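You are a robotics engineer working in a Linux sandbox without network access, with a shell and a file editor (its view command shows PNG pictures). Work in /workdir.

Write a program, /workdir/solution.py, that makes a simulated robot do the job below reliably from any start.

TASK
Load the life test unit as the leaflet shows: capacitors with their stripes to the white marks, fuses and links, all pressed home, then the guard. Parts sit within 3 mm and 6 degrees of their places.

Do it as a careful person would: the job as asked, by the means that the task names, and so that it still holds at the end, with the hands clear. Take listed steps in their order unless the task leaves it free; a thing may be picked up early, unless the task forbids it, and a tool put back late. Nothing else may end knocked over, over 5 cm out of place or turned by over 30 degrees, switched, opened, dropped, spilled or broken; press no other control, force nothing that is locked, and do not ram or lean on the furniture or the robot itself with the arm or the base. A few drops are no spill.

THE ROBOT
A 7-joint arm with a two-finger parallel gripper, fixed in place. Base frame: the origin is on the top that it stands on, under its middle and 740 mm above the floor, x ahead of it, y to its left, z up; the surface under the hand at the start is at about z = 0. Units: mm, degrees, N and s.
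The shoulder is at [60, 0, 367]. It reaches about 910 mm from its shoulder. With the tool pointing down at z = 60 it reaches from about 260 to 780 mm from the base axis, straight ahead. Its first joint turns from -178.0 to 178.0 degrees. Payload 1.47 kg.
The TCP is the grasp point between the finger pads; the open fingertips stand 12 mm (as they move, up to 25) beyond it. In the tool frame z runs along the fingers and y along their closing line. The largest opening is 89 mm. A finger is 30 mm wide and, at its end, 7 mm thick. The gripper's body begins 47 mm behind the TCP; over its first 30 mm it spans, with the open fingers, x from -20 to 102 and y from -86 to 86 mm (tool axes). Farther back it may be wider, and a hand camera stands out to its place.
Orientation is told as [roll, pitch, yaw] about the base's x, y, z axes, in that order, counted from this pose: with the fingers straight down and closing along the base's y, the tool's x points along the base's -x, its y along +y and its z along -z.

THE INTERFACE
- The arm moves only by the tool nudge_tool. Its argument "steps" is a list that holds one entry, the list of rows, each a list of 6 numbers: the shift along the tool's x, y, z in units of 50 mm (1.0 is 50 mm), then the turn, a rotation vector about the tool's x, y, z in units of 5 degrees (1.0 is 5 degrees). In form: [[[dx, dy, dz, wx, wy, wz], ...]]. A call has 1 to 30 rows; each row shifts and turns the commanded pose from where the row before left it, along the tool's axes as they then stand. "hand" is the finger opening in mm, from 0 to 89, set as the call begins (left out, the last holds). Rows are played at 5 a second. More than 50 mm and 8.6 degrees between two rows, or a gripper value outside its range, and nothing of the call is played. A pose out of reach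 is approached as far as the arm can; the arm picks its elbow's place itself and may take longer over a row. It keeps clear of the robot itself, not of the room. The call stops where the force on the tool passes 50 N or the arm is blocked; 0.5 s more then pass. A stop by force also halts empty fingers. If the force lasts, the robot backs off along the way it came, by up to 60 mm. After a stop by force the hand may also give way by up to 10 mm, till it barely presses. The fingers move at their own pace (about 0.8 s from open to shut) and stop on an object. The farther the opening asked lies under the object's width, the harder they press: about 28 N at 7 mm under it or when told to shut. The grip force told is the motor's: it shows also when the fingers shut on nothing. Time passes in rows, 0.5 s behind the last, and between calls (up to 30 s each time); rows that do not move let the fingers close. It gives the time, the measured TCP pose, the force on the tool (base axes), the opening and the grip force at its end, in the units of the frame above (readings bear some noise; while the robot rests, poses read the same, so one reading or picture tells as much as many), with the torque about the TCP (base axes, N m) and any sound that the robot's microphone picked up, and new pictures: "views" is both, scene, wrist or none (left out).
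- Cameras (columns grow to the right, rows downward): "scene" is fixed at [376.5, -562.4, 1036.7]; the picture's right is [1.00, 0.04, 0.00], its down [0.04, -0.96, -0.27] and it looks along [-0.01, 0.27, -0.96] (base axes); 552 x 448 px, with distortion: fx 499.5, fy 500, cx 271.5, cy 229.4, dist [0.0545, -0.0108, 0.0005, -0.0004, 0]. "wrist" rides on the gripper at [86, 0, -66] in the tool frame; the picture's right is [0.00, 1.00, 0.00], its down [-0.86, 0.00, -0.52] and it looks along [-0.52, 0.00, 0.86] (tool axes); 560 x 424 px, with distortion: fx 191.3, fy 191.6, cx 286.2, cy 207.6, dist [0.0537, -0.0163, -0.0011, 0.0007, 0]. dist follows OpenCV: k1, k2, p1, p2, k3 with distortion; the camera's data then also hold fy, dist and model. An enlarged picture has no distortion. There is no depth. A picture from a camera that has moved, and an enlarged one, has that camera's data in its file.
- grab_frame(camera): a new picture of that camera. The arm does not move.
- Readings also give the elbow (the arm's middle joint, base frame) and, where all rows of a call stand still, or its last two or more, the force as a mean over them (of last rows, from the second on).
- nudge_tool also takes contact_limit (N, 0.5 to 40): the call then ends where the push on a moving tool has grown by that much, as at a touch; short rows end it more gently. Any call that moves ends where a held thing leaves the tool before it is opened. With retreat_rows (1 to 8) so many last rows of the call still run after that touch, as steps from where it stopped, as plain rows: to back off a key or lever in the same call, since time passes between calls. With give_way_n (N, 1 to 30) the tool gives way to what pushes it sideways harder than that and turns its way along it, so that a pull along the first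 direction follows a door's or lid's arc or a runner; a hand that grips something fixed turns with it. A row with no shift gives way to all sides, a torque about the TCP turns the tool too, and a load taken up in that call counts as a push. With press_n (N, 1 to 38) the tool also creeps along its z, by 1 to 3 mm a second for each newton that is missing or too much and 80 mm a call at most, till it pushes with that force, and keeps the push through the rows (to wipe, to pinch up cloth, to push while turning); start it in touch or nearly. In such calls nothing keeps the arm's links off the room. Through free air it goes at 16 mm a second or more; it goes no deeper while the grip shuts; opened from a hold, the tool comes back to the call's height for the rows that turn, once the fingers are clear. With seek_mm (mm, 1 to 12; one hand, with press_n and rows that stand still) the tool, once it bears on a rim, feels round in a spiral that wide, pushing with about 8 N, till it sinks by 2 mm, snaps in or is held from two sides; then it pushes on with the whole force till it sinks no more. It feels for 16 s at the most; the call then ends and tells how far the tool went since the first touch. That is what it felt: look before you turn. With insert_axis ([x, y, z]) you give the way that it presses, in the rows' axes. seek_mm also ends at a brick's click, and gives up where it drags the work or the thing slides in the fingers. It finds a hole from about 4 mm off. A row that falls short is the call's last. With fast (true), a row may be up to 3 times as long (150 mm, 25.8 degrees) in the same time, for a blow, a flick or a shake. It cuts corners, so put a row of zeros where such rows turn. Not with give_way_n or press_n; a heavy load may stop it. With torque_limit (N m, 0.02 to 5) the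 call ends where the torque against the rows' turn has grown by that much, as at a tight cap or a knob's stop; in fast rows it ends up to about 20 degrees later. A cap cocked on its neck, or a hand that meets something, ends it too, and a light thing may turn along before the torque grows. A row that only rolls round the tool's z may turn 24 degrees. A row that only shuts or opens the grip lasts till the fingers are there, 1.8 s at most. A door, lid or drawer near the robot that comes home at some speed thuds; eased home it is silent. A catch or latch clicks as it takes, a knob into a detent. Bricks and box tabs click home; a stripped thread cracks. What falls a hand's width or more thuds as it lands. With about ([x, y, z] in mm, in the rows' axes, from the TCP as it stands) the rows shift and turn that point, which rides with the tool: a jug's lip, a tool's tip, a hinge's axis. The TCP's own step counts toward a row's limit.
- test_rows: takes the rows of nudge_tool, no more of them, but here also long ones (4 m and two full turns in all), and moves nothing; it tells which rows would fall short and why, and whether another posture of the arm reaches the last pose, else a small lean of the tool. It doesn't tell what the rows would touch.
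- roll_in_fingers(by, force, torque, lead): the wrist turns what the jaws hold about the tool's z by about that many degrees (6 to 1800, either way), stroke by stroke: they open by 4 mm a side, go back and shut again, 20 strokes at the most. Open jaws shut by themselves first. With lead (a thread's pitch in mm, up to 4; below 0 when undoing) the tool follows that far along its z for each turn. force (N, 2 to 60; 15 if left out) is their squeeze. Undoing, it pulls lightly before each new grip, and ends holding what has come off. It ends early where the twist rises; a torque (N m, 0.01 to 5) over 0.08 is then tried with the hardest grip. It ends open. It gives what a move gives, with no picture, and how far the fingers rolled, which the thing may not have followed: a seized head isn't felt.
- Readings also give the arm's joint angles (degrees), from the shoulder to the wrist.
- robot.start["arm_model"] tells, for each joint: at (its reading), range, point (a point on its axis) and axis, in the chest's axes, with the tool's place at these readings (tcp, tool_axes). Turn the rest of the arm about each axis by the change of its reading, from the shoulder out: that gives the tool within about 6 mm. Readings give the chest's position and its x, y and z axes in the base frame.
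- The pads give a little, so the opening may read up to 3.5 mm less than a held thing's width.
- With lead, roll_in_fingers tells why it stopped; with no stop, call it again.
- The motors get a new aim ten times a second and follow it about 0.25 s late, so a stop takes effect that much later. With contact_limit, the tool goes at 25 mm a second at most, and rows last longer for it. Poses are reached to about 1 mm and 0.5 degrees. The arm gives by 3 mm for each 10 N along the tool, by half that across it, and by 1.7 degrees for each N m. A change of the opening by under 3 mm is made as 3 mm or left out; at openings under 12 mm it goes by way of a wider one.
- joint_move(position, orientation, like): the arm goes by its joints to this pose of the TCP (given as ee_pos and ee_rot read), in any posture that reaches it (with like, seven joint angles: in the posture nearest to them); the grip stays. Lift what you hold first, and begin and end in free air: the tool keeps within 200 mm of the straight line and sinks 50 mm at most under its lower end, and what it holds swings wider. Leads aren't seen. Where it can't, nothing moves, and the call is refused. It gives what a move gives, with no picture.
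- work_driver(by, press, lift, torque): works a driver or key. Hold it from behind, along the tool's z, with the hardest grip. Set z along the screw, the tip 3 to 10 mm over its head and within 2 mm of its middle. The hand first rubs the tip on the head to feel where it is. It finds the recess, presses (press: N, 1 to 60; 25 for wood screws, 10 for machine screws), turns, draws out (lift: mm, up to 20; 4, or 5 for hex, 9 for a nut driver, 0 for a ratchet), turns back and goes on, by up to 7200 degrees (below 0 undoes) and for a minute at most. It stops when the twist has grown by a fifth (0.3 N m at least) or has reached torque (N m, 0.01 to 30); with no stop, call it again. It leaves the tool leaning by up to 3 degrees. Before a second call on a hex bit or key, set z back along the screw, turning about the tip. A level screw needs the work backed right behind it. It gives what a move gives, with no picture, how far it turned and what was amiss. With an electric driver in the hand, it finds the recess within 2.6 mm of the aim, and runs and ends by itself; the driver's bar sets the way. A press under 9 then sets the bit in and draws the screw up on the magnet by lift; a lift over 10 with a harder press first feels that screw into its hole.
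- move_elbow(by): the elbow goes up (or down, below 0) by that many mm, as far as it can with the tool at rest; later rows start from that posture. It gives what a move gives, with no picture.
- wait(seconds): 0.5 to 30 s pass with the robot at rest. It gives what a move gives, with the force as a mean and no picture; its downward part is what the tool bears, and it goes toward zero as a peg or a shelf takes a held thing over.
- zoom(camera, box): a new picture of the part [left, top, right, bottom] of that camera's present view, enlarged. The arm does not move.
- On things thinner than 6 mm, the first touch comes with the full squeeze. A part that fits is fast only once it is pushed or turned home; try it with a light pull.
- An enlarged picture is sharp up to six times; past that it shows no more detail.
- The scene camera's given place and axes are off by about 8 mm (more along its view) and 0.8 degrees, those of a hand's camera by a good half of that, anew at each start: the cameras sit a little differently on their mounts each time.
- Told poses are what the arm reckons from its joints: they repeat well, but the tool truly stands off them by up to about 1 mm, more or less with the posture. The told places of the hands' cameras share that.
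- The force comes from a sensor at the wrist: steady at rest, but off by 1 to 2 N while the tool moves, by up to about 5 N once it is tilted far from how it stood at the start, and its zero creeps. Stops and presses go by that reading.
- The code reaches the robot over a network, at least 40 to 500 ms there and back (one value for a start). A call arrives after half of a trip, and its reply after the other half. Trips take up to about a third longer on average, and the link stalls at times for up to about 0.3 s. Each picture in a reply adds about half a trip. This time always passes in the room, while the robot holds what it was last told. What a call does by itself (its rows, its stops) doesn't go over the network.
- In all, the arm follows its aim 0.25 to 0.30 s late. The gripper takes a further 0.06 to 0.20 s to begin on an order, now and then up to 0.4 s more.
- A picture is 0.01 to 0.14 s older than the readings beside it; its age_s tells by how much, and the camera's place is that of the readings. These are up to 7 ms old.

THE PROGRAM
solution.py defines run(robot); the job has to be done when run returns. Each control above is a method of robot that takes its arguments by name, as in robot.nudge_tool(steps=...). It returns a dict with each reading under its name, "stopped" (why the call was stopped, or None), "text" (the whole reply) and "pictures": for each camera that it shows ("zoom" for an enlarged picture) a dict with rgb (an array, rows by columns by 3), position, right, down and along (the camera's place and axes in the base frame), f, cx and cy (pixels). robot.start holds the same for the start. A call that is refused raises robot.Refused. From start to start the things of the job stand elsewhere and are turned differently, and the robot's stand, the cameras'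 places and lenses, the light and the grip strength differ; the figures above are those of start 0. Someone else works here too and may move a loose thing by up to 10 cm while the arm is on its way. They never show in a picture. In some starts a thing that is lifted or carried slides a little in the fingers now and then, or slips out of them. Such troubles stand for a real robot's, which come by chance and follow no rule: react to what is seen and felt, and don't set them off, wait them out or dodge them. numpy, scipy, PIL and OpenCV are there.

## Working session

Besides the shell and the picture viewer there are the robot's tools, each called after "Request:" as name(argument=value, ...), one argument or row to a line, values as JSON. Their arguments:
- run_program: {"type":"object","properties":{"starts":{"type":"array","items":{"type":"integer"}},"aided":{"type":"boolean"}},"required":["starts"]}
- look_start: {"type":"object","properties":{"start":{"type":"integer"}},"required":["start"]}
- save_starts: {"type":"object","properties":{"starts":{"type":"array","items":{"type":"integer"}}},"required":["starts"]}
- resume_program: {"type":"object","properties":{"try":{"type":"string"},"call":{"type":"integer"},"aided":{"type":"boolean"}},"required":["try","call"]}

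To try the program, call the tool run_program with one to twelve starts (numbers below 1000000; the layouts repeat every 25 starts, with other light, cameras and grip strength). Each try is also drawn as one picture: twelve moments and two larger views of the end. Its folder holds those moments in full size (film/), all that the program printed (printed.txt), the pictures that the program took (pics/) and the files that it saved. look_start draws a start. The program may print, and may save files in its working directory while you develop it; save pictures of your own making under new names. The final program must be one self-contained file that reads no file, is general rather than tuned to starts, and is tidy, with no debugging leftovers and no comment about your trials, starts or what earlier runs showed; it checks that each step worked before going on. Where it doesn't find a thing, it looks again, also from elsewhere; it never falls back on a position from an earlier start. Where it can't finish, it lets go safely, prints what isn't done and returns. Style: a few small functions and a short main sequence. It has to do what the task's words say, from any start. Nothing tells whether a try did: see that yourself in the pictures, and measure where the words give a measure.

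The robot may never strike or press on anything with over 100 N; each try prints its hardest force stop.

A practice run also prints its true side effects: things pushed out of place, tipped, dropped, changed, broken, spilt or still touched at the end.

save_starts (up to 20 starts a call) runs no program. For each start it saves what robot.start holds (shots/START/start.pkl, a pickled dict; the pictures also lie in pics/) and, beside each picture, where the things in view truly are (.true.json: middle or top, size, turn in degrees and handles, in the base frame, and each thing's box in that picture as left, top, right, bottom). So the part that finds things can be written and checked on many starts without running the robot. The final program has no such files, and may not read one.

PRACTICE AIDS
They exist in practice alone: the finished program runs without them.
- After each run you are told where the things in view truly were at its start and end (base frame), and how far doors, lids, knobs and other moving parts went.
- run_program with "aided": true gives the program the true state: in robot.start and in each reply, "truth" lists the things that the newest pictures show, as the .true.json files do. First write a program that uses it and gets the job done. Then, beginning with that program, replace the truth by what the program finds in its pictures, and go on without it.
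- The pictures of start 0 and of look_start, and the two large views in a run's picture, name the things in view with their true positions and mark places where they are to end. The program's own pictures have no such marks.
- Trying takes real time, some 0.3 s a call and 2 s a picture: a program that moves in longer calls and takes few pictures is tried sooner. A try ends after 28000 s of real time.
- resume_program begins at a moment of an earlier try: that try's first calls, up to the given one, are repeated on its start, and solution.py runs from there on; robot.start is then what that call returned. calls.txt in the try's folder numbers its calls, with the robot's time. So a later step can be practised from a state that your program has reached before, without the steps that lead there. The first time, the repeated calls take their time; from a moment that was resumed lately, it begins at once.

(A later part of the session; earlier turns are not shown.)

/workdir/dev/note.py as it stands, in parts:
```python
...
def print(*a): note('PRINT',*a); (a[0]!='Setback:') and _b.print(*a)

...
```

```bash
cd /workdir; awk '/===== 8/{p=1} p' runs/032_start19/log.txt | grep -vE "ease|find_unit|stock|PRINT|settle" | cut -c1-200 | awk '/peck/{n++; if(n>6) next} !/peck/{n=0} {print}' | head -90
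```

```text
t1811 c1149 cpu174  ===== 8 call 1149
t1811 c1149 cpu176  MOVE socket8 orange fuse [ 614.75 -114.01   15.01] False True 2.60 1.07 0.00 -0.00 [585.2  57.7  15.   52.5 -90.6 -90.6] 28.80 38.80
t1818 c1153 cpu176 [113] hover orange fuse at [ 615.  -114.2   15. ] z[-0.53 -0.85 -0.  ] sup 0.97 col 0.92 mar 0 0.27 0.78 | err [ 1.   1.6 -1.9] tilt 90 yaw -32/-32
t1823 c1155 cpu176  down False [-0.07  0.2  -0.09] [-1.6, 0.0, 1.2] 
t1824 c1156 cpu176  grip 29.00 28.80 27.70 [-1.4, -0.1, 1.3]
t1830 c1160 cpu176 [114] held orange fuse at [ 614.9 -114.6   59.5] z[-0.54 -0.84 -0.  ] sup 0.85 col 0.14 mar 0 [ 0.1 -0.3  0.3 -0.9  0.1 -0.1] | err [ 0.9  1.2 -1.5] tilt 90 yaw -32/-32
t1834 c1163 cpu177 [115] held orange fuse at [584.5  57.4  60.3] z[-0.87  0.5  -0.01] sup 0.79 col 0.07 mar 0 [ 0.4 -0.1  0.1 -0.3  0.  -0.1] | err [ 0.3 -0.4 -1.6] tilt 90 yaw -120/-120
t1841 c1165 cpu177  sink [ 0.14 -0.   -0.02] True [-1.2, 0.0, 1.5]
t1852 c1173 cpu178 [116] measure orange fuse at [584.   58.1  14. ] z[-0.86  0.5   0.01] sup [0.89 0.88] col [0.98 0.35] mar 710 | err [-0.1  0.2 -3.1] tilt 90 yaw -120/-120
t1852 c1173 cpu180  MOVE socket8 orange fuse [584.01  58.06  13.95] False True 2.55 1.04 0.00 -0.00 [533.2  57.5  15.   52.5 -90.6 -90.6] 28.80 38.80
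t1859 c1177 cpu180 [117] hover orange fuse at [584.3  57.7  14. ] z[-0.86  0.5   0.01] sup 0.83 col 0.68 mar 0 0.49 0.50 | err [ 0.2 -0.1 -3. ] tilt 90 yaw -120/-120
t1864 c1179 cpu180  down False [ 0.37 -0.22  0.67] [-1.4, 0.1, 1.3] 
t1865 c1180 cpu180  grip 28.70 28.80 27.70 [-1.5, 0.4, 1.1]
t1871 c1184 cpu180 [118] held orange fuse at [584.   57.9  57.9] z[-0.86  0.5   0.02] sup 0.75 col 0.07 mar 0 [ 0.5 -0.1  0.5 -0.8 -0.  -0.1] | err [-0.1  0.1 -3.3] tilt 90 yaw -120/-120
t1874 c1187 cpu180 [119] held orange fuse at [532.7  57.3  60.6] z[-0.87  0.5  -0.02] sup 0.81 col 0.13 mar 0 [ 0.4  0.2  0.5  0.2  0.  -0.2] | err [-0.4  0.5 -2.3] tilt 92 yaw -120/-120
t1881 c1189 cpu180  sink [-0.24  0.3  -0.76] True [-1.5, 0.2, 1.5]
t1891 c1197 cpu182 [120] measure orange fuse at [532.5  57.6  14.2] z[-0.87  0.5   0.01] sup [0.85 0.88] col [0.97 0.49] mar 695 | err [-0.7  0.8 -2.8] tilt 90 yaw -120/-120
t1891 c1197 cpu182  MOVE socket8 orange fuse [532.49  57.63  14.22] True True 6.90 36.95 52.42 0.79 [ 416.1 -242.5   56.8    0.1   -0.     4.5] 28.80 38.80
t1904 c1204 cpu183 [121] hover orange fuse at [532.1  58.6  14.1] z[-0.86  0.51 -0.  ] sup 0.87 col 0.97 mar 0 1.09 1.05 | err [-1.1  1.8 -2.9] tilt 90 yaw -120/-120
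t1909 c1206 cpu183  down False [0.18 0.11 0.15] [-1.2, -0.2, 1.5] 
t1910 c1207 cpu183  grip 29.00 28.80 28.10 [-0.9, 0.7, 2.7]
t1916 c1211 cpu183 [122] held orange fuse at [531.8  60.   59.7] z[-0.87  0.5   0.  ] sup 0.95 col 0.41 mar 0 [-0.6  0.4  0.8  0.4  0.  -0.5] | err [-1.3  2.1 -2.3] tilt 90 yaw -120/-120
t1916 c1212 cpu184  refused joint_move was refused: it found no way there; nothing moved [  15.   24.   -2.  134. -106.   24.  -36.] [ 76.   1. -34. 102.  16.  65.  45.] [523.5  64.7  86.9  36.8 139.2
t1931 c1219 cpu184 [123] held orange fuse at [ 413.  -210.6  105.6] z[-0.   -0.01  1.  ] sup 0.82 col 0.44 mar 0 [-1.   1.2 -0.6  0.6 -0.1  0. ] | err [-0.9 -1.5 -0. ] tilt 0 yaw 4/5
t1931 c1220 cpu184 [124] sight socket8 0 [0. 0.] 0.95
t1940 c1225 cpu184  peck 1.50 [0.67 0.   7.78] True [-0.1  -0.3   0.8   0.03  0.    0.  ]
t1944 c1228 cpu184  peck 1.50 [-1.36 -0.18  7.67] True [-0.1   0.2   0.8   0.   -0.01  0.01]
t1947 c1231 cpu184  peck 1.50 [-0.08 -0.44  7.78] True [-0.2   0.1   0.4  -0.03 -0.03  0.04]
t1952 c1234 cpu184  peck 1.50 [-0.03  0.72  7.43] True [-0.4  -0.3   0.6   0.03 -0.05  0.07]
t1956 c1237 cpu184  peck 1.50 [-0.16 -1.18  7.77] True [-0.1   0.1   0.7   0.   -0.03  0.03]
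t1959 c1240 cpu184  peck 1.50 [-1.02  0.84  7.72] True [-0.3   0.1   0.5  -0.02 -0.06  0.06]
t1969 c1249 cpu185 [125] held orange fuse at [ 416.6 -240.    65.7] z[0.   0.01 1.  ] sup 0.86 col 0.5 mar 0 [-0.8  1.4 -0.8  0.3 -0.  -0.2] | err [-0.4 -1.1  0.1] tilt 0 yaw 4/4
t1973 c1251 cpu185  peck 1.50 [0.88 0.21 7.62] True [-0.1  -0.5   0.5   0.03 -0.01  0.04]
t1977 c1254 cpu185  peck 1.50 [0.12 2.18 7.53] True [ 0.1  -0.2   0.8   0.04  0.    0.  ]
t1981 c1257 cpu185  peck 1.50 [-0.29 -1.15  7.63] True [-0.1   0.    0.7   0.01 -0.03  0.03]
t1984 c1260 cpu185  peck 1.50 [-0.78 -0.22  7.43] True [-0.2   0.1   0.3  -0.05 -0.03  0.03]
t1988 c1263 cpu185  peck 1.50 [1.72 0.18 7.43] True [-0.4   0.2   0.5  -0.03 -0.03  0.04]
t1992 c1266 cpu185  peck 1.50 [-0.08  1.36  7.57] True [-0.1   0.2   0.3  -0.05 -0.02  0.02]
t2002 c1275 cpu185 [126] held orange fuse at [ 414.2 -243.1   65.3] z[-0.   -0.01  1.  ] sup 0.9 col 0.5 mar 0 [-0.9  1.2 -0.9  0.4 -0.1 -0.1] | err [-0.8 -1.  -0.3] tilt 1 yaw 4/4
t2006 c1277 cpu185  peck 1.50 [1.35 0.72 7.63] True [ 0.   -0.1   0.3  -0.02 -0.01  0.01]
t2010 c1280 cpu185  peck 1.50 [-1.88  1.9   7.52] True [ 0.    0.2   0.7  -0.02 -0.01  0.02]
t2014 c1283 cpu185  peck 1.50 [ 1.52 -1.8   7.62] True [ 0.    0.    0.4  -0.02  0.    0.01]
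t2018 c1286 cpu185  peck 1.50 [-0.14 -2.32  7.57] True [ 0.1   0.1   0.4  -0.01  0.    0.  ]
t2021 c1289 cpu185  peck 1.50 [-1.48  0.9   7.32] True [-0.1  -0.7   1.2   0.02  0.    0.  ]
t2025 c1292 cpu185  peck 1.50 [ 1.76 -0.77  7.28] True [ 0.   -0.2   0.6  -0.01 -0.03  0.03]
t2035 c1301 cpu185 [127] held orange fuse at [ 414.8 -240.2   65.4] z[-0.   -0.01  1.  ] sup 0.75 col 0.46 mar 0 [-1.   1.2 -0.5  0.5  0.   0.1] | err [-1.2 -2.1 -0.2] tilt 1 yaw 4/5
t2038 c1303 cpu185  peck 1.50 [-1.9   0.3   7.59] True [ 0.   -0.2   0.4  -0.03  0.01 -0.01]
t2042 c1306 cpu185  peck 1.50 [-0.99  0.43  7.44] True [ 0.1  -0.1   0.4  -0.01  0.    0.01]
t2046 c1309 cpu185  peck 1.50 [0.61 0.77 7.49] True [-0.2   0.3   0.2  -0.08  0.    0.01]
t2050 c1312 cpu185  peck 1.50 [-1.59 -2.33  7.49] True [ 0.2   0.1   0.4  -0.03  0.01 -0.01]
t2054 c1315 cpu185  peck 1.50 [1.66 1.18 7.44] True [ 0.2   0.1   0.   -0.08  0.01 -0.01]
t2058 c1318 cpu185  peck 1.50 [ 1.   -2.06  7.34] True [ 0.1   0.1   0.4  -0.03  0.01  0.01]
t2068 c1327 cpu186 [128] held orange fuse at [ 414.1 -240.3   65.8] z[-0.   -0.01  1.  ] sup 0.9 col 0.47 mar 0 [-0.9  1.2 -0.5  0.7 -0.1 -0. ] | err [-0.9 -1.2  0.2] tilt 1 yaw 4/4
t2071 c1329 cpu186  peck 1.50 [-0.02  1.23  7.69] True [-0.1   0.2   0.2  -0.04 -0.02  0.03]
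t2075 c1332 cpu186  peck 1.50 [-2.58 -0.72  7.73] True [-0.5   0.    0.6  -0.05 -0.06  0.06]
t2079 c1335 cpu186  peck 1.50 [-1.37 -0.21  7.68] True [ 0.2   0.6   0.8  -0.03  0.    0.  ]
t2083 c1338 cpu186  peck 1.50 [0.22 2.24 7.47] True [-0.4  -0.1   0.6   0.03 -0.05  0.08]
t2087 c1341 cpu186  peck 1.50 [-1.12 -0.06  7.44] True [ 0.    0.3   0.2  -0.05  0.    0.  ]
t2091 c1344 cpu186  peck 1.50 [-2.27  0.66  7.48] True [ 0.    0.1   0.2  -0.05 -0.01  0.02]
t2099 c1350 cpu186  SETBACK the orange fuse does not go in
t2107 c1355 cpu186  refused joint_move was refused: it found no way there; nothing moved [ 54.  14. -58.  93. -28.  55.  53.] [  13.   24.   -1.  134. -105.   24.  -38.] [672.  -85.2 500.6 138.  -53.7
t2125 c1359 cpu186  sink [-2.52  1.    4.15] True [-1.1, 0.3, 1.3]
t2171 c1388 cpu197 [129] measure orange fuse at [533.7  58.3  15.4] z[-0.86  0.5  -0.03] sup [1.   0.89] col [0.87 0.96] mar 708 | err [ 0.5  1.5 -1.5] tilt 90 yaw -120/-120
t2171 c1388 cpu197  MOVE socket8 orange fuse [533.71  58.34  15.37] True True 8.52 46.72 44.92 0.71 [ 415.9 -242.4   56.8    0.1   -0.     4.5] 28.80 38.80
t2185 c1395 cpu198 [130] hover orange fuse at [530.   59.7  15.2] z[-0.86  0.51  0.01] sup 0.7 col 0.92 mar 0 3.94 2.32 | err [-3.2  2.9 -1.8] tilt 90 yaw -120/-121
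t2194 c1401 cpu200 [131] measure orange fuse at [532.8  58.7  15. ] z[-0.86  0.51  0.01] sup [0.87 1.  ] col [0.97 0.99] mar 701 | err [-0.4  1.9 -2.1] tilt 90 yaw -120/-121
t2194 c1401 cpu200  MOVE socket8 orange fuse [532.81  58.75  14.97] True True 8.48 44.53 44.92 0.71 [ 416.2 -242.9   56.8    0.1   -0.     4.6] 28.80 38.80
t2205 c1408 cpu202 [132] hover orange fuse at [530.5  59.6  14.9] z[-0.85  0.53  0.02] sup 0.76 col 0.94 mar 0 2.48 1.30 | err [-2.8  2.7 -2.2] tilt 90 yaw -120/-122
t2210 c1410 cpu202  down False [ 0.17 -0.09 -0.19] [-1.0, -0.2, 0.6] 
t2211 c1411 cpu202  grip 28.70 28.80 27.90 [-1.5, -0.1, 2.6]
t2217 c1415 cpu202 [133] held orange fuse at [529.5  60.1  59. ] z[-0.86  0.51  0.01] sup 0.74 col 0.34 mar 0 [ 0.1 -0.5  1.  -0.1  0.  -0.2] | err [-4.7  2.2 -2.1] tilt 90 yaw -121/-121
t2229 c1421 cpu202 [134] held orange fuse at [ 412.9 -214.7  108.4] z[-0.    0.02  1.  ] sup 0.63 col 0.46 mar 0 [-0.6 -0.7 -1.3 -1.4 -0.   0.1] | err [-1.1 -0.8  1.8] tilt 3 yaw 5/5
t2229 c1422 cpu202 [135] sight socket8 1 [-1.67 -2.59] 0.98
t2239 c1428 cpu203  peck 1.50 [ 0.13 -0.46  8.6 ] True [-0.1  -0.1  -0.3   0.   -0.03  0.07]
t2239 c1428 cpu203  SETBACK the orange fuse does not go in
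t2264 c1435 cpu203  sink [ 0.77 -0.25 -0.47] True [-1.2, 0.2, 1.2]
t2308 c1464 cpu212 [136] measure orange fuse at [538.5  56.9  15.1] z[-0.85  0.52 -0.03] sup [1.   0.89] col [0.84 0.96] mar 743 | err [ 1.2  2.  -1.7] tilt 90 yaw -121/-121
t2308 c1464 cpu213  MOVE socket8 orange fuse [538.46  56.88  15.08] True True 10.43 39.20 52.42 0.79 [ 415.9 -242.6   56.8    0.1   -0.     4.5] 28.80 38.80
t2320 c1471 cpu213 [137] hover orange fuse at [535.9  57.5  14.9] z[-0.85  0.52  0.  ] sup 0.87 col 0.96 mar 0 2.62 1.97 | err [-1.3  2.6 -2.1] tilt 90 yaw -121/-121
t2325 c1473 cpu213  down False [-0.57 -0.27  0.81] [-1.2, 0.2, 1.1] 
t2326 c1474 cpu213  grip 28.70 28.80 27.90 [-1.3, 0.3, 1.6]
t2331 c1478 cpu214 [138] held orange fuse at [535.2  57.6  58.8] z[-0.86  0.52 -0.02] sup 0.88 col 0.37 mar 0 [-0.3 -0.2  0.7 -0.6  0.  -0. ] | err [-3.   2.7 -2.1] tilt 90 yaw -121/-121
t2342 c1484 cpu214 [139] held orange fuse at [ 413.4 -211.3  106.1] z[ 0.   -0.01  1.  ] sup 0.84 col 0.45 mar 0 [ 0.   0.4 -0.5 -0.  -0.   0. ] | err [-0.6 -0.2  4.5] tilt 1 yaw 5/5
t2342 c1485 cpu214 [140] sight socket8 1 [-1.84 -2.12] 0.96
t2352 c1491 cpu215  peck 1.50 [ 0.09 -0.21  9.33] True [ 0.6  -0.2  -3.6   0.11 -0.03  0.03]
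t2352 c1491 cpu215  SETBACK the orange fuse does not go in
t2378 c1498 cpu215  sink [-0.14  0.8   0.33] True [-1.4, 0.3, 1.3]
t2423 c1527 cpu225 [141] measure orange fuse at [541.   56.3  15.4] z[-0.85  0.52 -0.03] sup [1.   0.87] col [0.87 0.96] mar 738 | err [ 0.8  1.4 -1.4] tilt 90 yaw -121/-121
t2423 c1527 cpu225  MOVE socket8 orange fuse [540.99  56.3   15.43] True True 12.00 46.77 44.92 0.71 [ 416.  -242.8   56.8    0.1   -0.     4.5] 28.80 38.80
t2435 c1534 cpu227 [142] hover orange fuse at [537.5  57.9  15.3] z[-0.85  0.53  0.01] sup 0.72 col 0.92 mar 0 3.85 2.66 | err [-2.8  2.9 -1.8] tilt 90 yaw -121/-122
```

```bash
cd /workdir; cat dev/ns.py; python dev/ns.py runs/032_start19 123-126 2>&1 | tail -1; ls runs/032_start19 | grep -v "^n[0-9]" | head -30; ls runs/032_start19/film
```

```text
import sys,glob,cv2,numpy as np
# ns.py rundir [first last | list]: sheet of note pictures
d=sys.argv[1]; fs=sorted(glob.glob(d+'/n[0-9]*.jpg'))
if len(sys.argv)>2:
    want=set()
    for a in sys.argv[2:]:
        want|=set(range(int(a.split('-')[0]),int(a.split('-')[-1])+1))
    fs=[f for f in fs if int(f[-7:-4]) in want]
rows=[[]];W=1920
for f in fs:
    im=cv2.imread(f)
    if sum(i.shape[1] for i in rows[-1])+im.shape[1]>W: rows.append([])
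    rows[-1].append(im)
out=[]
for r in rows:
    h=max(i.shape[0] for i in r); r=np.hstack([np.pad(i,((0,h-i.shape[0]),(0,0),(0,0))) for i in r]); out.append(r)
w=max(r.shape[1] for r in out)
cv2.imwrite('/workdir/dev/a.png',np.vstack([np.pad(r,((0,0),(0,w-r.shape[1]),(0,0))) for r in out]))
calls.txt
film
film.png
log.txt
pics
printed.txt
solution.py
start.pkl
state0.pkl
state1.pkl
state2.pkl
state3.pkl
state4.pkl
state5.pkl
state6.pkl
state7.pkl
state8.pkl
00_0s.png
01_78s.png
02_170s.png
03_351s.png
04_668s.png
05_923s.png
06_1264s.png
07_1724s.png
08_2356s.png
09_2752s.png
10_3217s.png
11_3601s.png
```

View /workdir/runs/032_start19/n124.jpg

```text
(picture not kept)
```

```bash
cd /workdir; awk '/^t2435/{p=1} p' runs/032_start19/log.txt | grep -vE "find_unit|stock|PRINT|hover|measure|grip|down" | cut -c1-170 | awk '/peck|ease/{n++; if(n>4) next} !/peck|ease/{n=0} {print}' | head -70; python - <<'E'
import cv2,numpy as np,glob
fs=sorted(glob.glob('/workdir/runs/032_start19/film/*.png'))
ims=[cv2.imread(fs[i]) for i in (8,9,10,11)]
print(ims[0].shape)
cv2.imwrite('/workdir/dev/a.png',np.vstack([np.hstack(ims[:2]),np.hstack(ims[2:])]))
E
```

```text
t2444 c1540 cpu229  MOVE socket8 orange fuse [540.38  56.67  14.9 ] True True 11.85 37.09 52.42 0.79 [ 416.2 -242.8   56.8    0.1   -0.     4.6] 28.80 38.80
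t2467 c1554 cpu230 [145] held orange fuse at [538.6  57.3  59.8] z[-0.85  0.52  0.  ] sup 0.9 col 0.46 mar 0 [-0.7 -0.2  0.8  0.2  0.  -0.2] | err [-2.6  2.3 -2.2] tilt 9
t2467 c1555 cpu230  refused joint_move was refused: it found no way there; nothing moved [  14.   25.   -2.  133. -105.   25.  -36.] [ 14.  16. -17. 141. -41. -31.  39.] 
t2467 c1556 cpu230  refused joint_move was refused: it found no way there; nothing moved [  14.   25.   -2.  133. -105.   25.  -36.] [ 14.  21. -10. 137. -73.  -3.   2.] 
t2471 c1559 cpu230  refused joint_move was refused: it found no way there; nothing moved [ 14.  21. -10. 137. -75.  -3.   3.] [ 14.  16. -17. 141. -41. -31.  39.] [523.9 
t2483 c1566 cpu230 [146] held orange fuse at [ 413.3 -209.6  105.7] z[-0.  0.  1.] sup 0.98 col 0.4 mar 0 [-0.9  0.6 -0.8 -0.  -0.  -0. ] | err [-0.7 -0.6  1.1] tilt 0 ya
t2483 c1567 cpu230 [147] sight socket8 1 [-1.72 -2.84] 0.95
t2490 c1570 cpu230  settle [ 0.14  0.21 -0.14  0.19  0.15 -0.17]
t2492 c1572 cpu230  peck 1.50 [ 0.46 -0.42  7.22] True [ 0.3  -0.7   0.5   0.02  0.01  0.  ]
t2496 c1575 cpu230  peck 1.50 [-0.64 -0.19  7.62] True [ 0.2  -1.6   0.9   0.09  0.02  0.  ]
t2500 c1578 cpu230  peck 1.50 [-0.19 -0.27  7.87] True [ 0.4  -0.4   0.5   0.1   0.01  0.  ]
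t2504 c1581 cpu231  peck 1.50 [0.32 0.15 7.78] True [ 0.   -0.3   0.3  -0.01  0.    0.05]
t2511 c1587 cpu231  SETBACK the orange fuse does not go in
t2535 c1594 cpu231  sink [-0.85  1.47  0.72] True [-2.0, 0.7, 1.8]
t2579 c1623 cpu241  MOVE socket8 orange fuse [539.92  57.27  15.3 ] False True 2.77 1.66 0.00 -0.00 [ 584.4   26.5   15.     0.3 -127.1 -127.1] 28.80 38.80
t2598 c1634 cpu241 [150] held orange fuse at [539.   55.1  59.1] z[-0.85  0.52 -0.02] sup 0.79 col 0.14 mar 0 [ 0.3 -0.3 -0.2 -0.7 -0.3  0.2] | err [ 0.8 -0.8 -1.8] tilt 
t2602 c1637 cpu241 [151] held orange fuse at [583.6  26.3  59.4] z[-0.01  1.   -0.01] sup 0.91 col 0.46 mar 0 [ 0.3 -0.3 -0.5 -0.3 -0.2  0.1] | err [-0.3 -0.3 -1.5] tilt 
t2608 c1639 cpu241  sink [ 0.26 -0.36 -0.18] True [-1.5, 0.7, 1.3]
t2619 c1647 cpu243  MOVE socket8 orange fuse [583.93  27.    14.76] True True 7.12 37.70 52.42 0.79 [ 416.  -242.5   56.8    0.1   -0.     4.5] 28.80 38.80
t2642 c1661 cpu245 [154] held orange fuse at [584.1  27.7  58.6] z[-0.    1.   -0.01] sup 0.95 col 0.66 mar 0 [ 0.3 -0.4  0.7  0.5  0.1 -0. ] | err [-0.9  3.1 -2.3] tilt 
t2652 c1667 cpu245 [155] held orange fuse at [ 412.5 -209.6  105.2] z[-0.  0.  1.] sup 1.0 col 0.4 mar 0 [-0.4  0.6 -0.4  0.3  0.   0.1] | err [-0.5 -0.7 -0.4] tilt 1 yaw
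t2652 c1668 cpu245 [156] sight socket8 1 [-1.34 -2.77] 0.95
t2658 c1671 cpu245  settle [-0.46 -0.15  0.11  0.02 -0.12 -0.22]
t2661 c1673 cpu245  peck 1.50 [-0.03 -0.67  6.9 ] True [ 0.2  -0.2   1.5   0.08  0.01  0.  ]
t2663 c1674 cpu245  peck 3.50 [-0.27 -0.53  5.55] True [-0.1  -0.4   1.3   0.07 -0.01  0.04]
t2667 c1677 cpu245  peck 1.50 [0.23 0.83 7.7 ] True [0.   0.5  1.   0.01 0.   0.01]
t2671 c1680 cpu245  peck 1.50 [ 0.09 -0.43  7.2 ] True [ 0.1  -0.3   1.2   0.07  0.02  0.02]
t2722 c1719 cpu246 [157] held orange fuse at [ 413.4 -243.9   60.3] z[-0.    0.01  1.  ] sup 0.95 col 0.6 mar 0 [-0.2  0.7 -0.8 -0.6  0.   0. ] | err [-0.6 -0.9 -0.3] til
t2725 c1721 cpu246  peck 1.50 [-0.64  0.12  4.6 ] True [-0.8   0.    0.6   0.09 -0.02  0.08]
t2727 c1722 cpu246  peck 3.50 [-0.63  0.1   4.65] True [-0.4  -0.3   0.5   0.06  0.01  0.04]
t2728 c1723 cpu246    ease [-1.1  0.5  2.4 -0.8 -0.1 -0. ] [-0.7  0.2  4.6 -0.9 -0.2 -0.1] [-0.2   1.9   5.4  -0.02  0.    0.04]
t2729 c1724 cpu246    ease [-2.   1.6  1.8 -0.8 -0.1  0.4] [-0.6  0.3  4.5 -1.1  0.1  0.4] [ 0.8   0.3   6.7  -0.04 -0.07  0.05]
t2864 c1825 cpu247 [158] held orange fuse at [ 413.3 -244.5   59.4] z[-0. -0.  1.] sup 0.97 col 0.61 mar 0 [-0.4  0.6 -0.6 -0.6  0.  -0.1] | err [-0.7 -0.5 -0.2] tilt 2 y
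t2866 c1827 cpu247  peck 1.50 [-0.21  0.23  5.97] True [-0.5   0.8   3.    0.09 -0.02  0.05]
t2868 c1828 cpu247  peck 3.50 [-0.    0.2   4.77] True [-0.3   0.4   0.6   0.1  -0.01  0.06]
t2869 c1829 cpu247    ease [-0.5  0.6  2.6 -0.3  0.1  0.1] [-0.1  0.4  4.7 -0.6 -0.1  0. ] [ 0.4  -1.    4.4  -0.03 -0.03  0.06]
t2871 c1830 cpu247    ease [-1.1  0.8  1.5 -0.3  0.1  0.6] [-0.1  0.3  4.5 -0.5 -0.1  0.5] [ 0.5   0.4   6.4  -0.05 -0.05  0.03]
t2925 c1873 cpu248 [159] held orange fuse at [ 414.5 -243.3   65.5] z[-0.   -0.01  1.  ] sup 0.99 col 0.52 mar 0 [-0.7  0.6 -0.5 -0.2  0.  -0.1] | err [-0.5 -1.3 -0.1] ti
t2928 c1875 cpu248  peck 1.50 [ 0.88 -1.17  6.73] True [ 0.1  -0.6   0.8   0.13  0.    0.03]
t2929 c1876 cpu248  peck 3.50 [ 0.73 -1.17  6.53] True [-0.3  -0.7   0.8   0.09 -0.02  0.07]
t2933 c1879 cpu248  peck 1.50 [-1.3  -1.42  7.01] True [-0.4  -0.3   0.7   0.11 -0.01  0.06]
t2937 c1882 cpu248  peck 1.50 [1.06 0.28 7.61] True [-0.3  -0.6   0.7   0.11 -0.02  0.04]
t2973 c1910 cpu248 [160] held orange fuse at [ 413.5 -245.4   62.7] z[ 0.   -0.01  1.  ] sup 0.99 col 0.66 mar 0 [-0.2  0.6 -0.7  0.3 -0.  -0. ] | err [-0.6 -1.4  0.1] ti
t2976 c1912 cpu248  peck 1.50 [-1.23 -0.8   6.86] True [ 0.2  -1.6   0.8   0.12 -0.03  0.05]
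t2978 c1913 cpu248  peck 3.50 [-0.93 -0.9   5.86] True [-0.6  -1.6   1.6   0.1  -0.03  0.08]
t2980 c1914 cpu248    ease [-1.5 -0.4  3.7  0.1  0.2  0.1] [-1.2 -0.8  5.8 -0.2 -0.   0. ] [ 0.3  -2.1   4.9  -0.01 -0.07  0.08]
t2981 c1915 cpu248    ease [-2.3 -0.4  2.8  0.1  0.2  0.8] [-0.9 -0.8  5.5 -0.2 -0.1  0.6] [ 0.7  -1.    6.9  -0.03 -0.08  0.06]
t3027 c1949 cpu249  SETBACK the orange fuse does not go in
t3034 c1952 cpu249  SOUND ['heard: thud']
t3081 c1959 cpu249  sink [-162.73 -248.22   30.44] True [-2.0, 0.1, 0.6]
t3133 c1991 cpu263  MOVE socket8 orange fuse [ 250.43 -766.86    5.55] False True 8.69 22.88 15.00 0.26 [ 327.9 -454.    15.   -90.    -0.1    0.1] 28.80 38.80
t3152 c2002 cpu263 [163] held orange fuse at [ 253.2 -764.6   48.2] z[ 0.53 -0.84  0.12] sup 0.88 col 0.61 mar 0 [-0.   0.7 -0.3 -0.5  0.1  0. ] | err [ 1.2 -1.  -2.5] ti
t3159 c2006 cpu263 [164] held orange fuse at [ 328.5 -455.    59.9] z[-0.01  1.    0.  ] sup 0.88 col 0.3 mar 0 [-0.4  0.3 -0.6 -0.2  0.   0. ] | err [ 0.5  0.4 -2.2] til
t3166 c2008 cpu263  sink [ 0.8   0.44 -0.66] True [-2.1, 0.3, 1.3]
t3178 c2016 cpu266  MOVE socket8 orange fuse [ 329.26 -454.32   14.79] True True 6.98 37.43 52.42 0.79 [ 414.9 -242.5   56.8    0.1   -0.     4.6] 28.80 38.80
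t3202 c2030 cpu268 [167] held orange fuse at [ 329.1 -453.2   59.5] z[-0.01  1.   -0.  ] sup 0.93 col 0.66 mar 0 [-0.9  0.1  0.3  0.1  0.  -0.3] | err [ 1.2  2.2 -1.5] ti
t3214 c2036 cpu268 [168] held orange fuse at [ 412.5 -210.5  105.7] z[-0. -0.  1.] sup 0.95 col 0.45 mar 0 [-1.5  0.9 -0.6  0.1 -0.1  0.1] | err [-0.5 -1.5  0.1] tilt 1 y
t3214 c2037 cpu268 [169] sight socket8 1 [-1.67 -2.96] 0.95
t3220 c2040 cpu269  settle [ 0.19 -0.39 -0.23  0.27 -0.01 -0.05]
t3223 c2042 cpu269  peck 1.50 [ 0.47 -0.32  7.03] True [-0.1  -1.3   1.2  -0.01  0.02 -0.01]
t3227 c2045 cpu269  peck 1.50 [-0.62 -0.11  7.19] True [ 0.   -0.3   1.2   0.04  0.02  0.02]
t3230 c2048 cpu269  peck 1.50 [-0.33  1.05  7.43] True [ 0.2  -0.2   0.5  -0.04  0.03 -0.03]
t3234 c2051 cpu269  peck 1.50 [ 0.28 -0.01  7.39] True [ 0.2  -0.2   0.4   0.05  0.02  0.  ]
t3254 c2067 cpu269 [170] held orange fuse at [ 413.1 -244.1   63.9] z[-0.    0.01  1.  ] sup 0.96 col 0.64 mar 0 [-1.4  1.  -0.7 -0.6  0.  -0.1] | err [-0.9 -1.2  0.3] ti
t3257 c2069 cpu269  peck 1.50 [ 0.32 -0.18  6.97] True [ 0.2   0.8   1.4   0.03  0.03 -0.01]
t3259 c2070 cpu269  peck 3.50 [ 0.26 -0.27  6.27] True [0.3  0.2  1.   0.03 0.04 0.  ]
t3263 c2073 cpu269  peck 1.50 [ 1.05 -0.79  7.48] True [-0.2   0.1   0.9   0.02  0.01 -0.01]
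t3266 c2076 cpu269  peck 1.50 [-1.05  0.47  7.83] True [ 0.5   0.2   1.    0.05  0.04 -0.05]
t3288 c2094 cpu269 [171] held orange fuse at [ 412.1 -245.7   65.1] z[-0.   -0.02  1.  ] sup 0.99 col 0.68 mar 0 [-1.4  0.7 -0.6  0.1  0.  -0.1] | err [-0.9 -1.7  0.5] ti
t3292 c2096 cpu269  peck 1.50 [-1.07  2.12  7.94] True [-0.2   0.5   0.6  -0.02 -0.03  0.03]
(400, 640, 3)
```

View /workdir/dev/a.png

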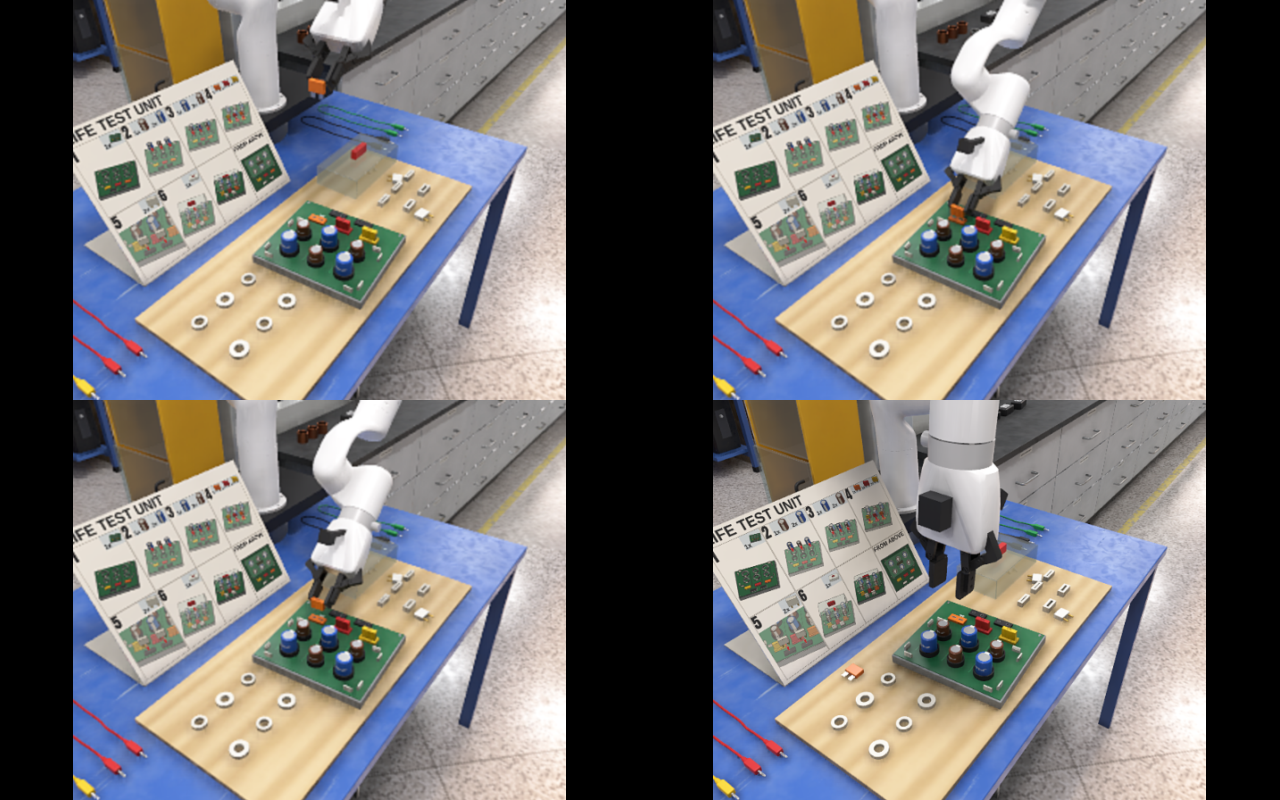

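```bash
cd /workdir; for s in 2 22 23 24; do grep -B3 "PRINT Setback: the fingers did not" runs/032_start$s/log.txt | grep -E "MOVE|down|hover" | cut -c1-210; done; echo; for s in 1 7 15 22; do echo "-- $s"; grep -B7 "PRINT Setback: .*does not go in" runs/032_start$s/log.txt | cut -c1-170; done
```

```text
t825 c505 cpu162 [060] hover brown capacitor at [ 268.6 -177.3   34.6] z[-0.01  0.01  1.  ] sup 0.93 col 0.83 mar 0 0.56 0.68 | err [ 0.6  0.7 -1.4] tilt 0 yaw -134/-135
t833 c510 cpu162  down True [-0.13  0.36  5.79] [-0.4, -0.1, 0.3] PROBE F[-1.5  0.8 -3.1] r[  3. -10.  -4.] up[-0.26 -0.   -0.97] q[ 14.  20. -50. 154.  41.  34. -14.]
t833 c510 cpu162  PRINT Setback: the fingers did not get down to the part
t1094 c670 cpu229 [076] hover brown capacitor at [ 268.2 -177.1   34.6] z[-0.01  0.01  1.  ] sup 0.89 col 0.72 mar 0 0.49 1.38 | err [ 0.2  0.9 -1.4] tilt 0 yaw -134/-134
t1101 c674 cpu229  down True [-0.13 -0.52  9.67] [-0.2, -0.2, -0.4] PROBE F[-3.1  0.1 -5.2] r[ -2. -24.   0.] up[-0.26 -0.   -0.97] q[-36.  13.  -3. 154.  -3.  28.  -6.]
t1101 c674 cpu229  PRINT Setback: the fingers did not get down to the part
t911 c526 cpu114  MOVE socket4 blue capacitor [241.56  80.29  14.6 ] False True 2.64 29.98 30.00 -0.50 [ 347.4  -28.2   26.7   27.2 -101.1   90.6] 30 40
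t920 c531 cpu114 [068] hover blue capacitor at [241.6  80.6  14.7] z[-0.67 -0.74 -0.01] sup 0.98 col 0.91 mar 0 0.35 0.87 | err [ 0.6 -0.1 -0.3] tilt 90 yaw 138/138
t929 c536 cpu114  down True [ 0.1  -0.6   5.85] [0.3, 0.7, 1.7] PROBE F[ 0.  -1.2 -0.5] r[ 19. -15.  39.] up[-0.5   0.   -0.87] q[ -0.  23.  26. 154. -33.  40.  11.]
t929 c536 cpu114  PRINT Setback: the fingers did not get down to the part
t1171 c815 cpu140  MOVE socket8 orange fuse [ 555.36 -284.26   16.23] False False 8.46 30.00 30.00 0.50 [ 537.7 -218.9   16.3   42.2 -101.6 -100.4] 22.00 32.00
t1182 c820 cpu140 [100] hover orange fuse at [ 555.6 -284.6   16.2] z[-0.69  0.72 -0.01] sup 0.85 col 1.0 mar 0 0.43 0.40 | err [-0.6 -0.7 -0.7] tilt 90 yaw -136/-136
t1188 c824 cpu140  down True [ 0.35  0.68 11.08] [-0.5, 0.7, 0.4] PROBE F[ 1.8 -1.1 -2.9] r[-14.  34. -23.] up[ 0.5  -0.   -0.87] q[ -40.   48.    4.   96.   38.   48. -127.]
t1188 c824 cpu140  PRINT Setback: the fingers did not get down to the part
t1364 c912 cpu157  MOVE socket8 orange fuse [ 530.5  -477.65   14.75] False True 7.69 0.31 0.00 0.00 [ 452.1 -136.    15.3   15.6 -119.4 -119.4] 28.80 38.80
t1370 c916 cpu157 [105] hover orange fuse at [ 530.1 -478.2   14.7] z[ 1.   -0.07 -0.01] sup 0.9 col 0.99 mar 0 0.68 0.39 | err [-0.5 -0.8 -2.2] tilt 90 yaw 86/86
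t1376 c920 cpu157  down True [-0.08  0.08  8.66] [1.4, 0.7, 0.3] PROBE F[-1.5 -0.6 -2.5] r[ 7. 11. -7.] up[-0.  0. -1.] q[-46.  61.  -0.  71.   0.  49. -43.]
t1376 c920 cpu157  PRINT Setback: the fingers did not get down to the part
t1401 c943 cpu164  MOVE socket8 orange fuse [ 530.13 -478.23   14.75] False True 9.23 0.31 0.00 -0.00 [ 454.  -134.4   15.3   15.7 -119.3 -119.3] 28.80 38.80
t1414 c947 cpu164 [106] hover orange fuse at [ 531.6 -478.6   14.8] z[ 1.   -0.07 -0.01] sup 0.87 col 0.95 mar 0 1.50 0.66 | err [ 1.  -1.2 -2.2] tilt 90 yaw 86/86
t1421 c952 cpu164  down True [-0.63 -0.35  8.14] [-0.4, 1.6, 0.9] PROBE F[ 0.3 -0.6 -1.5] r[-29. -28.   6.] up[ 0.01 -0.   -1.  ] q[-44.  60.  -3.  71.   3.  48. 136.]
t1421 c952 cpu164  PRINT Setback: the fingers did not get down to the part
t1459 c981 cpu173  MOVE socket8 orange fuse [ 531.57 -478.64   14.75] False True 10.94 0.31 0.00 -0.00 [ 451.6 -135.6   15.3   15.6 -119.3 -119.3] 28.80 33.80
t1466 c985 cpu173 [108] hover orange fuse at [ 531.3 -478.4   14.8] z[ 1.   -0.07 -0.01] sup 0.89 col 0.93 mar 0 0.34 0.71 | err [ 0.7 -1.  -2.2] tilt 90 yaw 86/86
t1474 c990 cpu173  down True [ 0.33 -0.03  8.06] [1.0, 1.4, 0.1] PROBE F[ 0.9  0.2 -2.4] r[-0. -9. -1.] up[ 0.01 -0.   -1.  ] q[-44.  61.  -3.  70.   3.  49. 136.]
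t1474 c990 cpu173  PRINT Setback: the fingers did not get down to the part

-- 1
t526 c319 cpu96 [037] hover brown capacitor at [355.6 -35.1  23.2] z[ 0.01 -1.   -0.01] sup 0.95 col 0.85 mar 0 1.07 0.21 | err [ 0.5 -1.1 -1.8] tilt 90 yaw 0/-0
t530 c321 cpu96  down False [ 0.38 -0.35 -0.29] [0.0, 0.2, 0.2] 
t531 c322 cpu96  grip 24.80 25 28.10 [0.1, 0.4, 0.2]
t536 c326 cpu96 [038] held brown capacitor at [355.3 -34.6  68.4] z[ 0.   -1.   -0.01] sup 0.88 col 0.82 mar 0 [-0.  -0.3 -0.5 -0.1  0.  -0.1] | err [ 0.3  0.4 -1.5] tilt
t544 c330 cpu97 [039] held brown capacitor at [317.  156.4  79.8] z[-0. -0.  1.] sup 0.89 col 0.44 mar 0 [ 1.3  0.2 -1.8 -0.1 -0.1 -0.1] | err [-0.   0.4 -1.2] tilt 0 yaw
t549 c333 cpu97  settle [ 0.22 -0.09 -0.12  0.02  0.17 -0.06]
t551 c335 cpu97  peck 1.50 [ 0.11 -0.15  9.8 ] True [ 0.1   0.2   0.2  -0.02  0.02 -0.01]
t551 c335 cpu97  PRINT Setback: the brown capacitor does not go in
-- 7
t1713 c1074 cpu177  down False [-0.07 -0.02  0.08] [-1.1, 0.6, 0.3] 
t1714 c1075 cpu177  grip 29.90 30.00 28.00 [-0.9, 0.7, 0.6]
t1719 c1079 cpu177 [129] held link at [603.3  42.6  60.7] z[ 0.65 -0.76 -0.01] sup 0.94 col 0.96 mar 0 [-0.4  0.2 -0.  -0.  -0.1 -0. ] | err [ 0.4  0.2 -1.3] tilt 90 yaw 
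t1728 c1082 cpu177 [130] held link at [ 423.  -267.9  107.3] z[0. 0. 1.] sup 0.86 col 0.23 mar 0 [-0.7 -1.  -1.1  0.  -0.1 -0. ] | err [-0.   1.1 -0.7] tilt 0 yaw 89/-91
t1728 c1083 cpu177 [131] sight socket10 1 [0.2  0.21] 0.30
t1733 c1086 cpu177  settle [-0.62  0.07 -0.09  0.09 -0.14 -0.1 ]
t1737 c1089 cpu177  peck 1.50 [ 0.34 -0.17  9.46] True [-1.6  -0.4  -1.6  -0.01  0.08 -0.05]
t1737 c1089 cpu177  PRINT Setback: the link does not go in
-- 15
t597 c387 cpu89 [051] hover brown capacitor at [214.8 228.5  23.8] z[-0.71  0.71 -0.01] sup 0.92 col 0.89 mar 0 0.24 0.18 | err [-0.1 -0.6 -1.2] tilt 90 yaw -135/-146
t601 c389 cpu89  down False [-0.11 -0.07 -0.  ] [-0.2, -0.6, 0.4] 
t602 c390 cpu89  grip 24.80 25 27.70 [-0.5, -0.7, 0.7]
t608 c394 cpu89 [052] held brown capacitor at [223.  236.7  66.5] z[-0.71  0.7  -0.01] sup 0.93 col 0.62 mar 0 [ 0.1  0.3  0.4  0.2  0.  -0. ] | err [ 0.1  0.5 -0.5] tilt
t616 c400 cpu90 [053] held brown capacitor at [315.2 155.   79.6] z[ 0.01 -0.    1.  ] sup 0.9 col 0.62 mar 0 [ 1.2 -0.1 -1.1 -0.1  0.1  0.1] | err [ 0.2 -1.  -1.4] tilt 
t622 c404 cpu90  settle [ 0.95  0.16 -0.82  0.13  0.23 -0.09]
t626 c408 cpu90  peck 1.50 [ 0.45  0.44 11.07] True [ 0.2   0.4  -3.4  -0.13 -0.05 -0.01]
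t626 c408 cpu90  PRINT Setback: the brown capacitor does not go in
-- 22
t1738 c1014 cpu176  peck 1.50 [-0.44  0.11  7.09] True [0.4  0.3  0.5  0.   0.01 0.01]
t1741 c1017 cpu176  peck 1.50 [-0.55 -1.4   7.84] True [ 0.1  -0.1   0.2   0.01  0.03  0.03]
t1746 c1020 cpu176  peck 1.50 [-1.33  0.09  7.23] True [ 0.5  -0.4   0.3   0.    0.02  0.02]
t1750 c1023 cpu176  peck 1.50 [ 0.99 -1.07  7.9 ] True [-0.3  -0.4   0.1   0.    0.01  0.  ]
t1752 c1026 cpu176 [120] held orange fuse at [ 401.1 -377.1   68. ] z[0.01 0.01 1.  ] sup 0.9 col 0.9 mar 0 [-1.   2.  -0.7  1.   0.2 -0.1] | err [ 0.  -1.2  2.4] tilt 1 
t1756 c1028 cpu176  peck 1.50 [-0.18  0.42  7.82] True [0.1  0.1  0.8  0.   0.   0.01]
t1760 c1031 cpu176  peck 1.50 [-0.75 -0.31  8.62] True [0.5  0.   0.5  0.01 0.02 0.03]
t1760 c1031 cpu176  PRINT Setback: the orange fuse does not go in
```

```bash
cd /workdir; grep -B4 "PRINT Setback: the hand met" runs/032_start24/log.txt | cut -c1-200; echo; grep -B4 "PRINT Setback: the grip is not" runs/032_start22/log.txt | cut -c1-200; echo;  grep -h -B3 "PRINT Setback: the part in the f" runs/032_start{15,22}/log.txt | cut -c1-200; echo; grep -B5 "PRINT Setback: no blue\|PRINT Setback: joint" runs/032_start29/log.txt | cut -c1-230; echo; grep -B3 "PRINT Setback: too few" runs/032_start41/log.txt | cut -c1-200
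```

```text
t631 c417 cpu84 [048] held brown capacitor at [ 329.8 -115.8   78.8] z[-0.  0.  1.] sup 0.93 col 0.78 mar 0 [ 0.6  0.3  0.2 -0.2  0.1  0.5] | err [-0.2 -0.8 -2.2] tilt 0 yaw -144/-145
t632 c419 cpu84  refused joint_move was refused: it found no way there; nothing moved [-78.  21.  66. 136. 148. -39.  97.] [-60.  14.  33. 141.  74.  -6. 111.] [ 330.6 -116.1  164.1  121.5  132.4    0
t639 c424 cpu84 [049] held brown capacitor at [ 356.  -256.1  115.8] z[-0. -0.  1.] sup 0.93 col 0.62 mar 0 [ 0.2  0.3  0.3 -0.1  0.2  0.3] | err [ 1.  -1.1 -1.2] tilt 0 yaw -45/-46
t639 c425 cpu84 [050] sight socket3 1 [-0.35  0.14] 0.89
t644 c428 cpu84  PRINT Setback: the hand met something

t1311 c758 cpu148  MOVE socket6 yellow fuse [ 290.87 -402.03    9.67] False True 7.90 26.74 0.00 0.00 [ 432.4 -113.7   16.1   15.7 -119.3 -119.3] 32.00 42.00
t1320 c762 cpu148 [093] hover yellow fuse at [ 289.6 -402.7    9.6] z[ 0.71 -0.71 -0.  ] sup 0.91 col 0.93 mar 0 1.46 1.98 | err [-0.4 -0.7 -0.4] tilt 90 yaw 45/45
t1325 c764 cpu148  down False [-0.38 -0.43  0.27] [0.0, -0.1, 1.0] 
t1327 c765 cpu148  grip 21.30 32.00 27.70 [-0.3, -1.9, 4.7]
t1327 c765 cpu148  PRINT Setback: the grip is not on the part

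t1296 c843 cpu154  peck 1.50 [-1.08  0.02  6.26] True [-0.4   0.2   0.3   0.   -0.03  0.  ]
t1298 c844 cpu154  peck 3.50 [-1.08 -0.08  6.26] True [-0.4  -0.1   0.2   0.02  0.02 -0.02]
t1299 c847 cpu154 [101] held red fuse at [431.4  34.4  65.2] z[-0.  0.  1.] sup 0.24 col 0.11 mar 0 [-0.6  0.4 -0.4  0.2 -0.2  0.1] | err [ 2.4  0.4 -0.4] tilt 4 yaw -100/-100
t1299 c847 cpu154  PRINT Setback: the part in the fingers can't be made out
--
t2073 c1205 cpu199  grip 30.00 30.00 28.10 [0.0, -0.1, 1.1]
t2078 c1209 cpu199 [137] held link at [ 459.1 -510.2   61. ] z[-0.97  0.26  0.  ] sup 0.87 col 0.95 mar 0 [-0.1  0.  -0.  -0.   0.3  0.2] | err [-0.1  0.3 -1. ] tilt 90 yaw -105/75
t2087 c1214 cpu200 [138] held link at [ 339.  -396.5  116.9] z[-0.  0.  1.] sup 0.47 col 0.64 mar 0 [-0.4  0.6  0.2 -0.   0.1  0.2] | err [-0.   0.5  4.9] tilt 2 yaw 135/-45
t2087 c1214 cpu200  PRINT Setback: the part in the fingers can't be made out

t450 c301 cpu74 [038] home brown capacitor at [490.6 121.3  51.8] z[0.   0.01 1.  ] sup 0.87 col 0.69 mar 0 True -0.14 [-0.  -0.4 -0.  -0.5  0.1 -0.2] | err [ 0.6  0.3 -0.2] tilt 0 yaw 0/-0
t450 c301 cpu74  ===== 2 call 301
t450 c301 cpu76  MOVE socket2 blue capacitor [248.38 123.72  26.4 ] False True 4.27 45.50 45.00 -0.71 [314.9 156.2  39.8   0.    0.  120. ] 30 40
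t460 c308 cpu76 [039] hover blue capacitor at [248.6 124.1  26.4] z[ 0.89 -0.45 -0.01] sup 0.08 col 0.0 mar 0 0.48 1.53 | err [-61.   24.5  -0.6] tilt 90 yaw -115/-43
t471 c316 cpu78 [040] measure blue capacitor at [253.9 129.8   3.3] z[0.15 0.17 0.97] sup [0.05 0.09] col [0. 0.] mar 354 | err [-53.5  28.3 -26.6] tilt 90 yaw -115/-154
t471 c316 cpu78  PRINT Setback: no blue capacitor is there
--
t808 c539 cpu118  MOVE socket4 blue capacitor [326.6   38.07  26.09] False True 10.27 33.41 60.00 0.87 [314.9 155.6  39.8   0.    0.  -60. ] 30 40
t812 c542 cpu118  refused joint_move was refused: it found no way there; nothing moved [ 10. -14.   1. 140.   1.  54. 100.] [-92.  23.  81. 164. 115.   8.  29.] [ 433.3   70.3  278.9 -126.8  127.5    0.7] [326.2  18.5  91.6 -27.7 
t814 c544 cpu118  refused joint_move was refused: it found no way there; nothing moved [-37.   4.  36. 152.  58.  31.  65.] [-92.  23.  81. 164. 115.   8.  29.] [419.   60.3 138.9 -81.3 134.1  29.6] [326.2  18.5  91.6 -27.7 148.8 
t816 c546 cpu118  refused joint_move was refused: it found no way there; nothing moved [-61.  12.  55. 158.  87.  21.  47.] [-92.  23.  81. 164. 115.   8.  29.] [383.3  29.2  98.5 -52.9 141.6  29.5] [326.2  18.5  91.6 -27.7 148.8 
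t817 c548 cpu118  refused joint_move was refused: it found no way there; nothing moved [-74.  15.  65. 161. 100.  17.  40.] [-92.  23.  81. 164. 115.   8.  29.] [355.7  20.1  89.5 -39.8 145.2  29. ] [326.2  18.5  91.6 -27.7 148.8 
t817 c548 cpu118  PRINT Setback: joint_move was refused: it found no way there; nothing moved

t1373 c907 cpu166  ===== 9 call 907
t1373 c907 cpu166  MOVE socket9 link [331.64  85.07   5.28] True True 8.54 45.17 46.39 -0.72 [558.8  89.8  55.7   0.1   2.2 178.5] 30.00 40.00
t1377 c910 cpu167  find_unit 0.64 0.35 0.00
t1377 c910 cpu167  PRINT Setback: too few landmarks are in sight
```

```bash
cd /workdir; python - <<'E'
import cv2,numpy as np,glob
def pic(s,call):
    # nearest saved picture
    fs=sorted(glob.glob(f'runs/032_start{s}/pics/*.png'))
    return fs
for s in (2,24,22,23): 
    fs=pic(s,0); print(s,len(fs),fs[:2],fs[-1])
ims=[cv2.imread(f'runs/032_start{s}/n{n:03d}.jpg') for s,n in ((2,60),(2,76),(22,68),(23,100),(24,105),(24,106),(22,93),(24,50))]
ims=[cv2.resize(i,(420,420)) for i in ims]
cv2.imwrite('dev/a.png',np.vstack([np.hstack(ims[:4]),np.hstack(ims[4:])]))
E
sed -n '668,675p' runs/032_start2/calls.txt | cut -c1-200
```

```text
2 352 ['runs/032_start2/pics/000_scene.png', 'runs/032_start2/pics/000_wrist.png'] runs/032_start2/pics/990_zoom.png
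24 221 ['runs/032_start24/pics/000_scene.png', 'runs/032_start24/pics/000_wrist.png'] runs/032_start24/pics/999_zoom.png
22 236 ['runs/032_start22/pics/000_scene.png', 'runs/032_start22/pics/000_wrist.png'] runs/032_start22/pics/963_zoom.png
23 183 ['runs/032_start23/pics/000_scene.png', 'runs/032_start23/pics/000_wrist.png'] runs/032_start23/pics/958_zoom.png
668 1101.1 s nudge_tool
669 1102.1 s nudge_tool
670 1104.6 s nudge_tool
671 1106.1 s joint_move
672 1107.3 s wait
673 1107.5 s zoom
674 1110.0 s joint_move
675 1111.1 s wait
```

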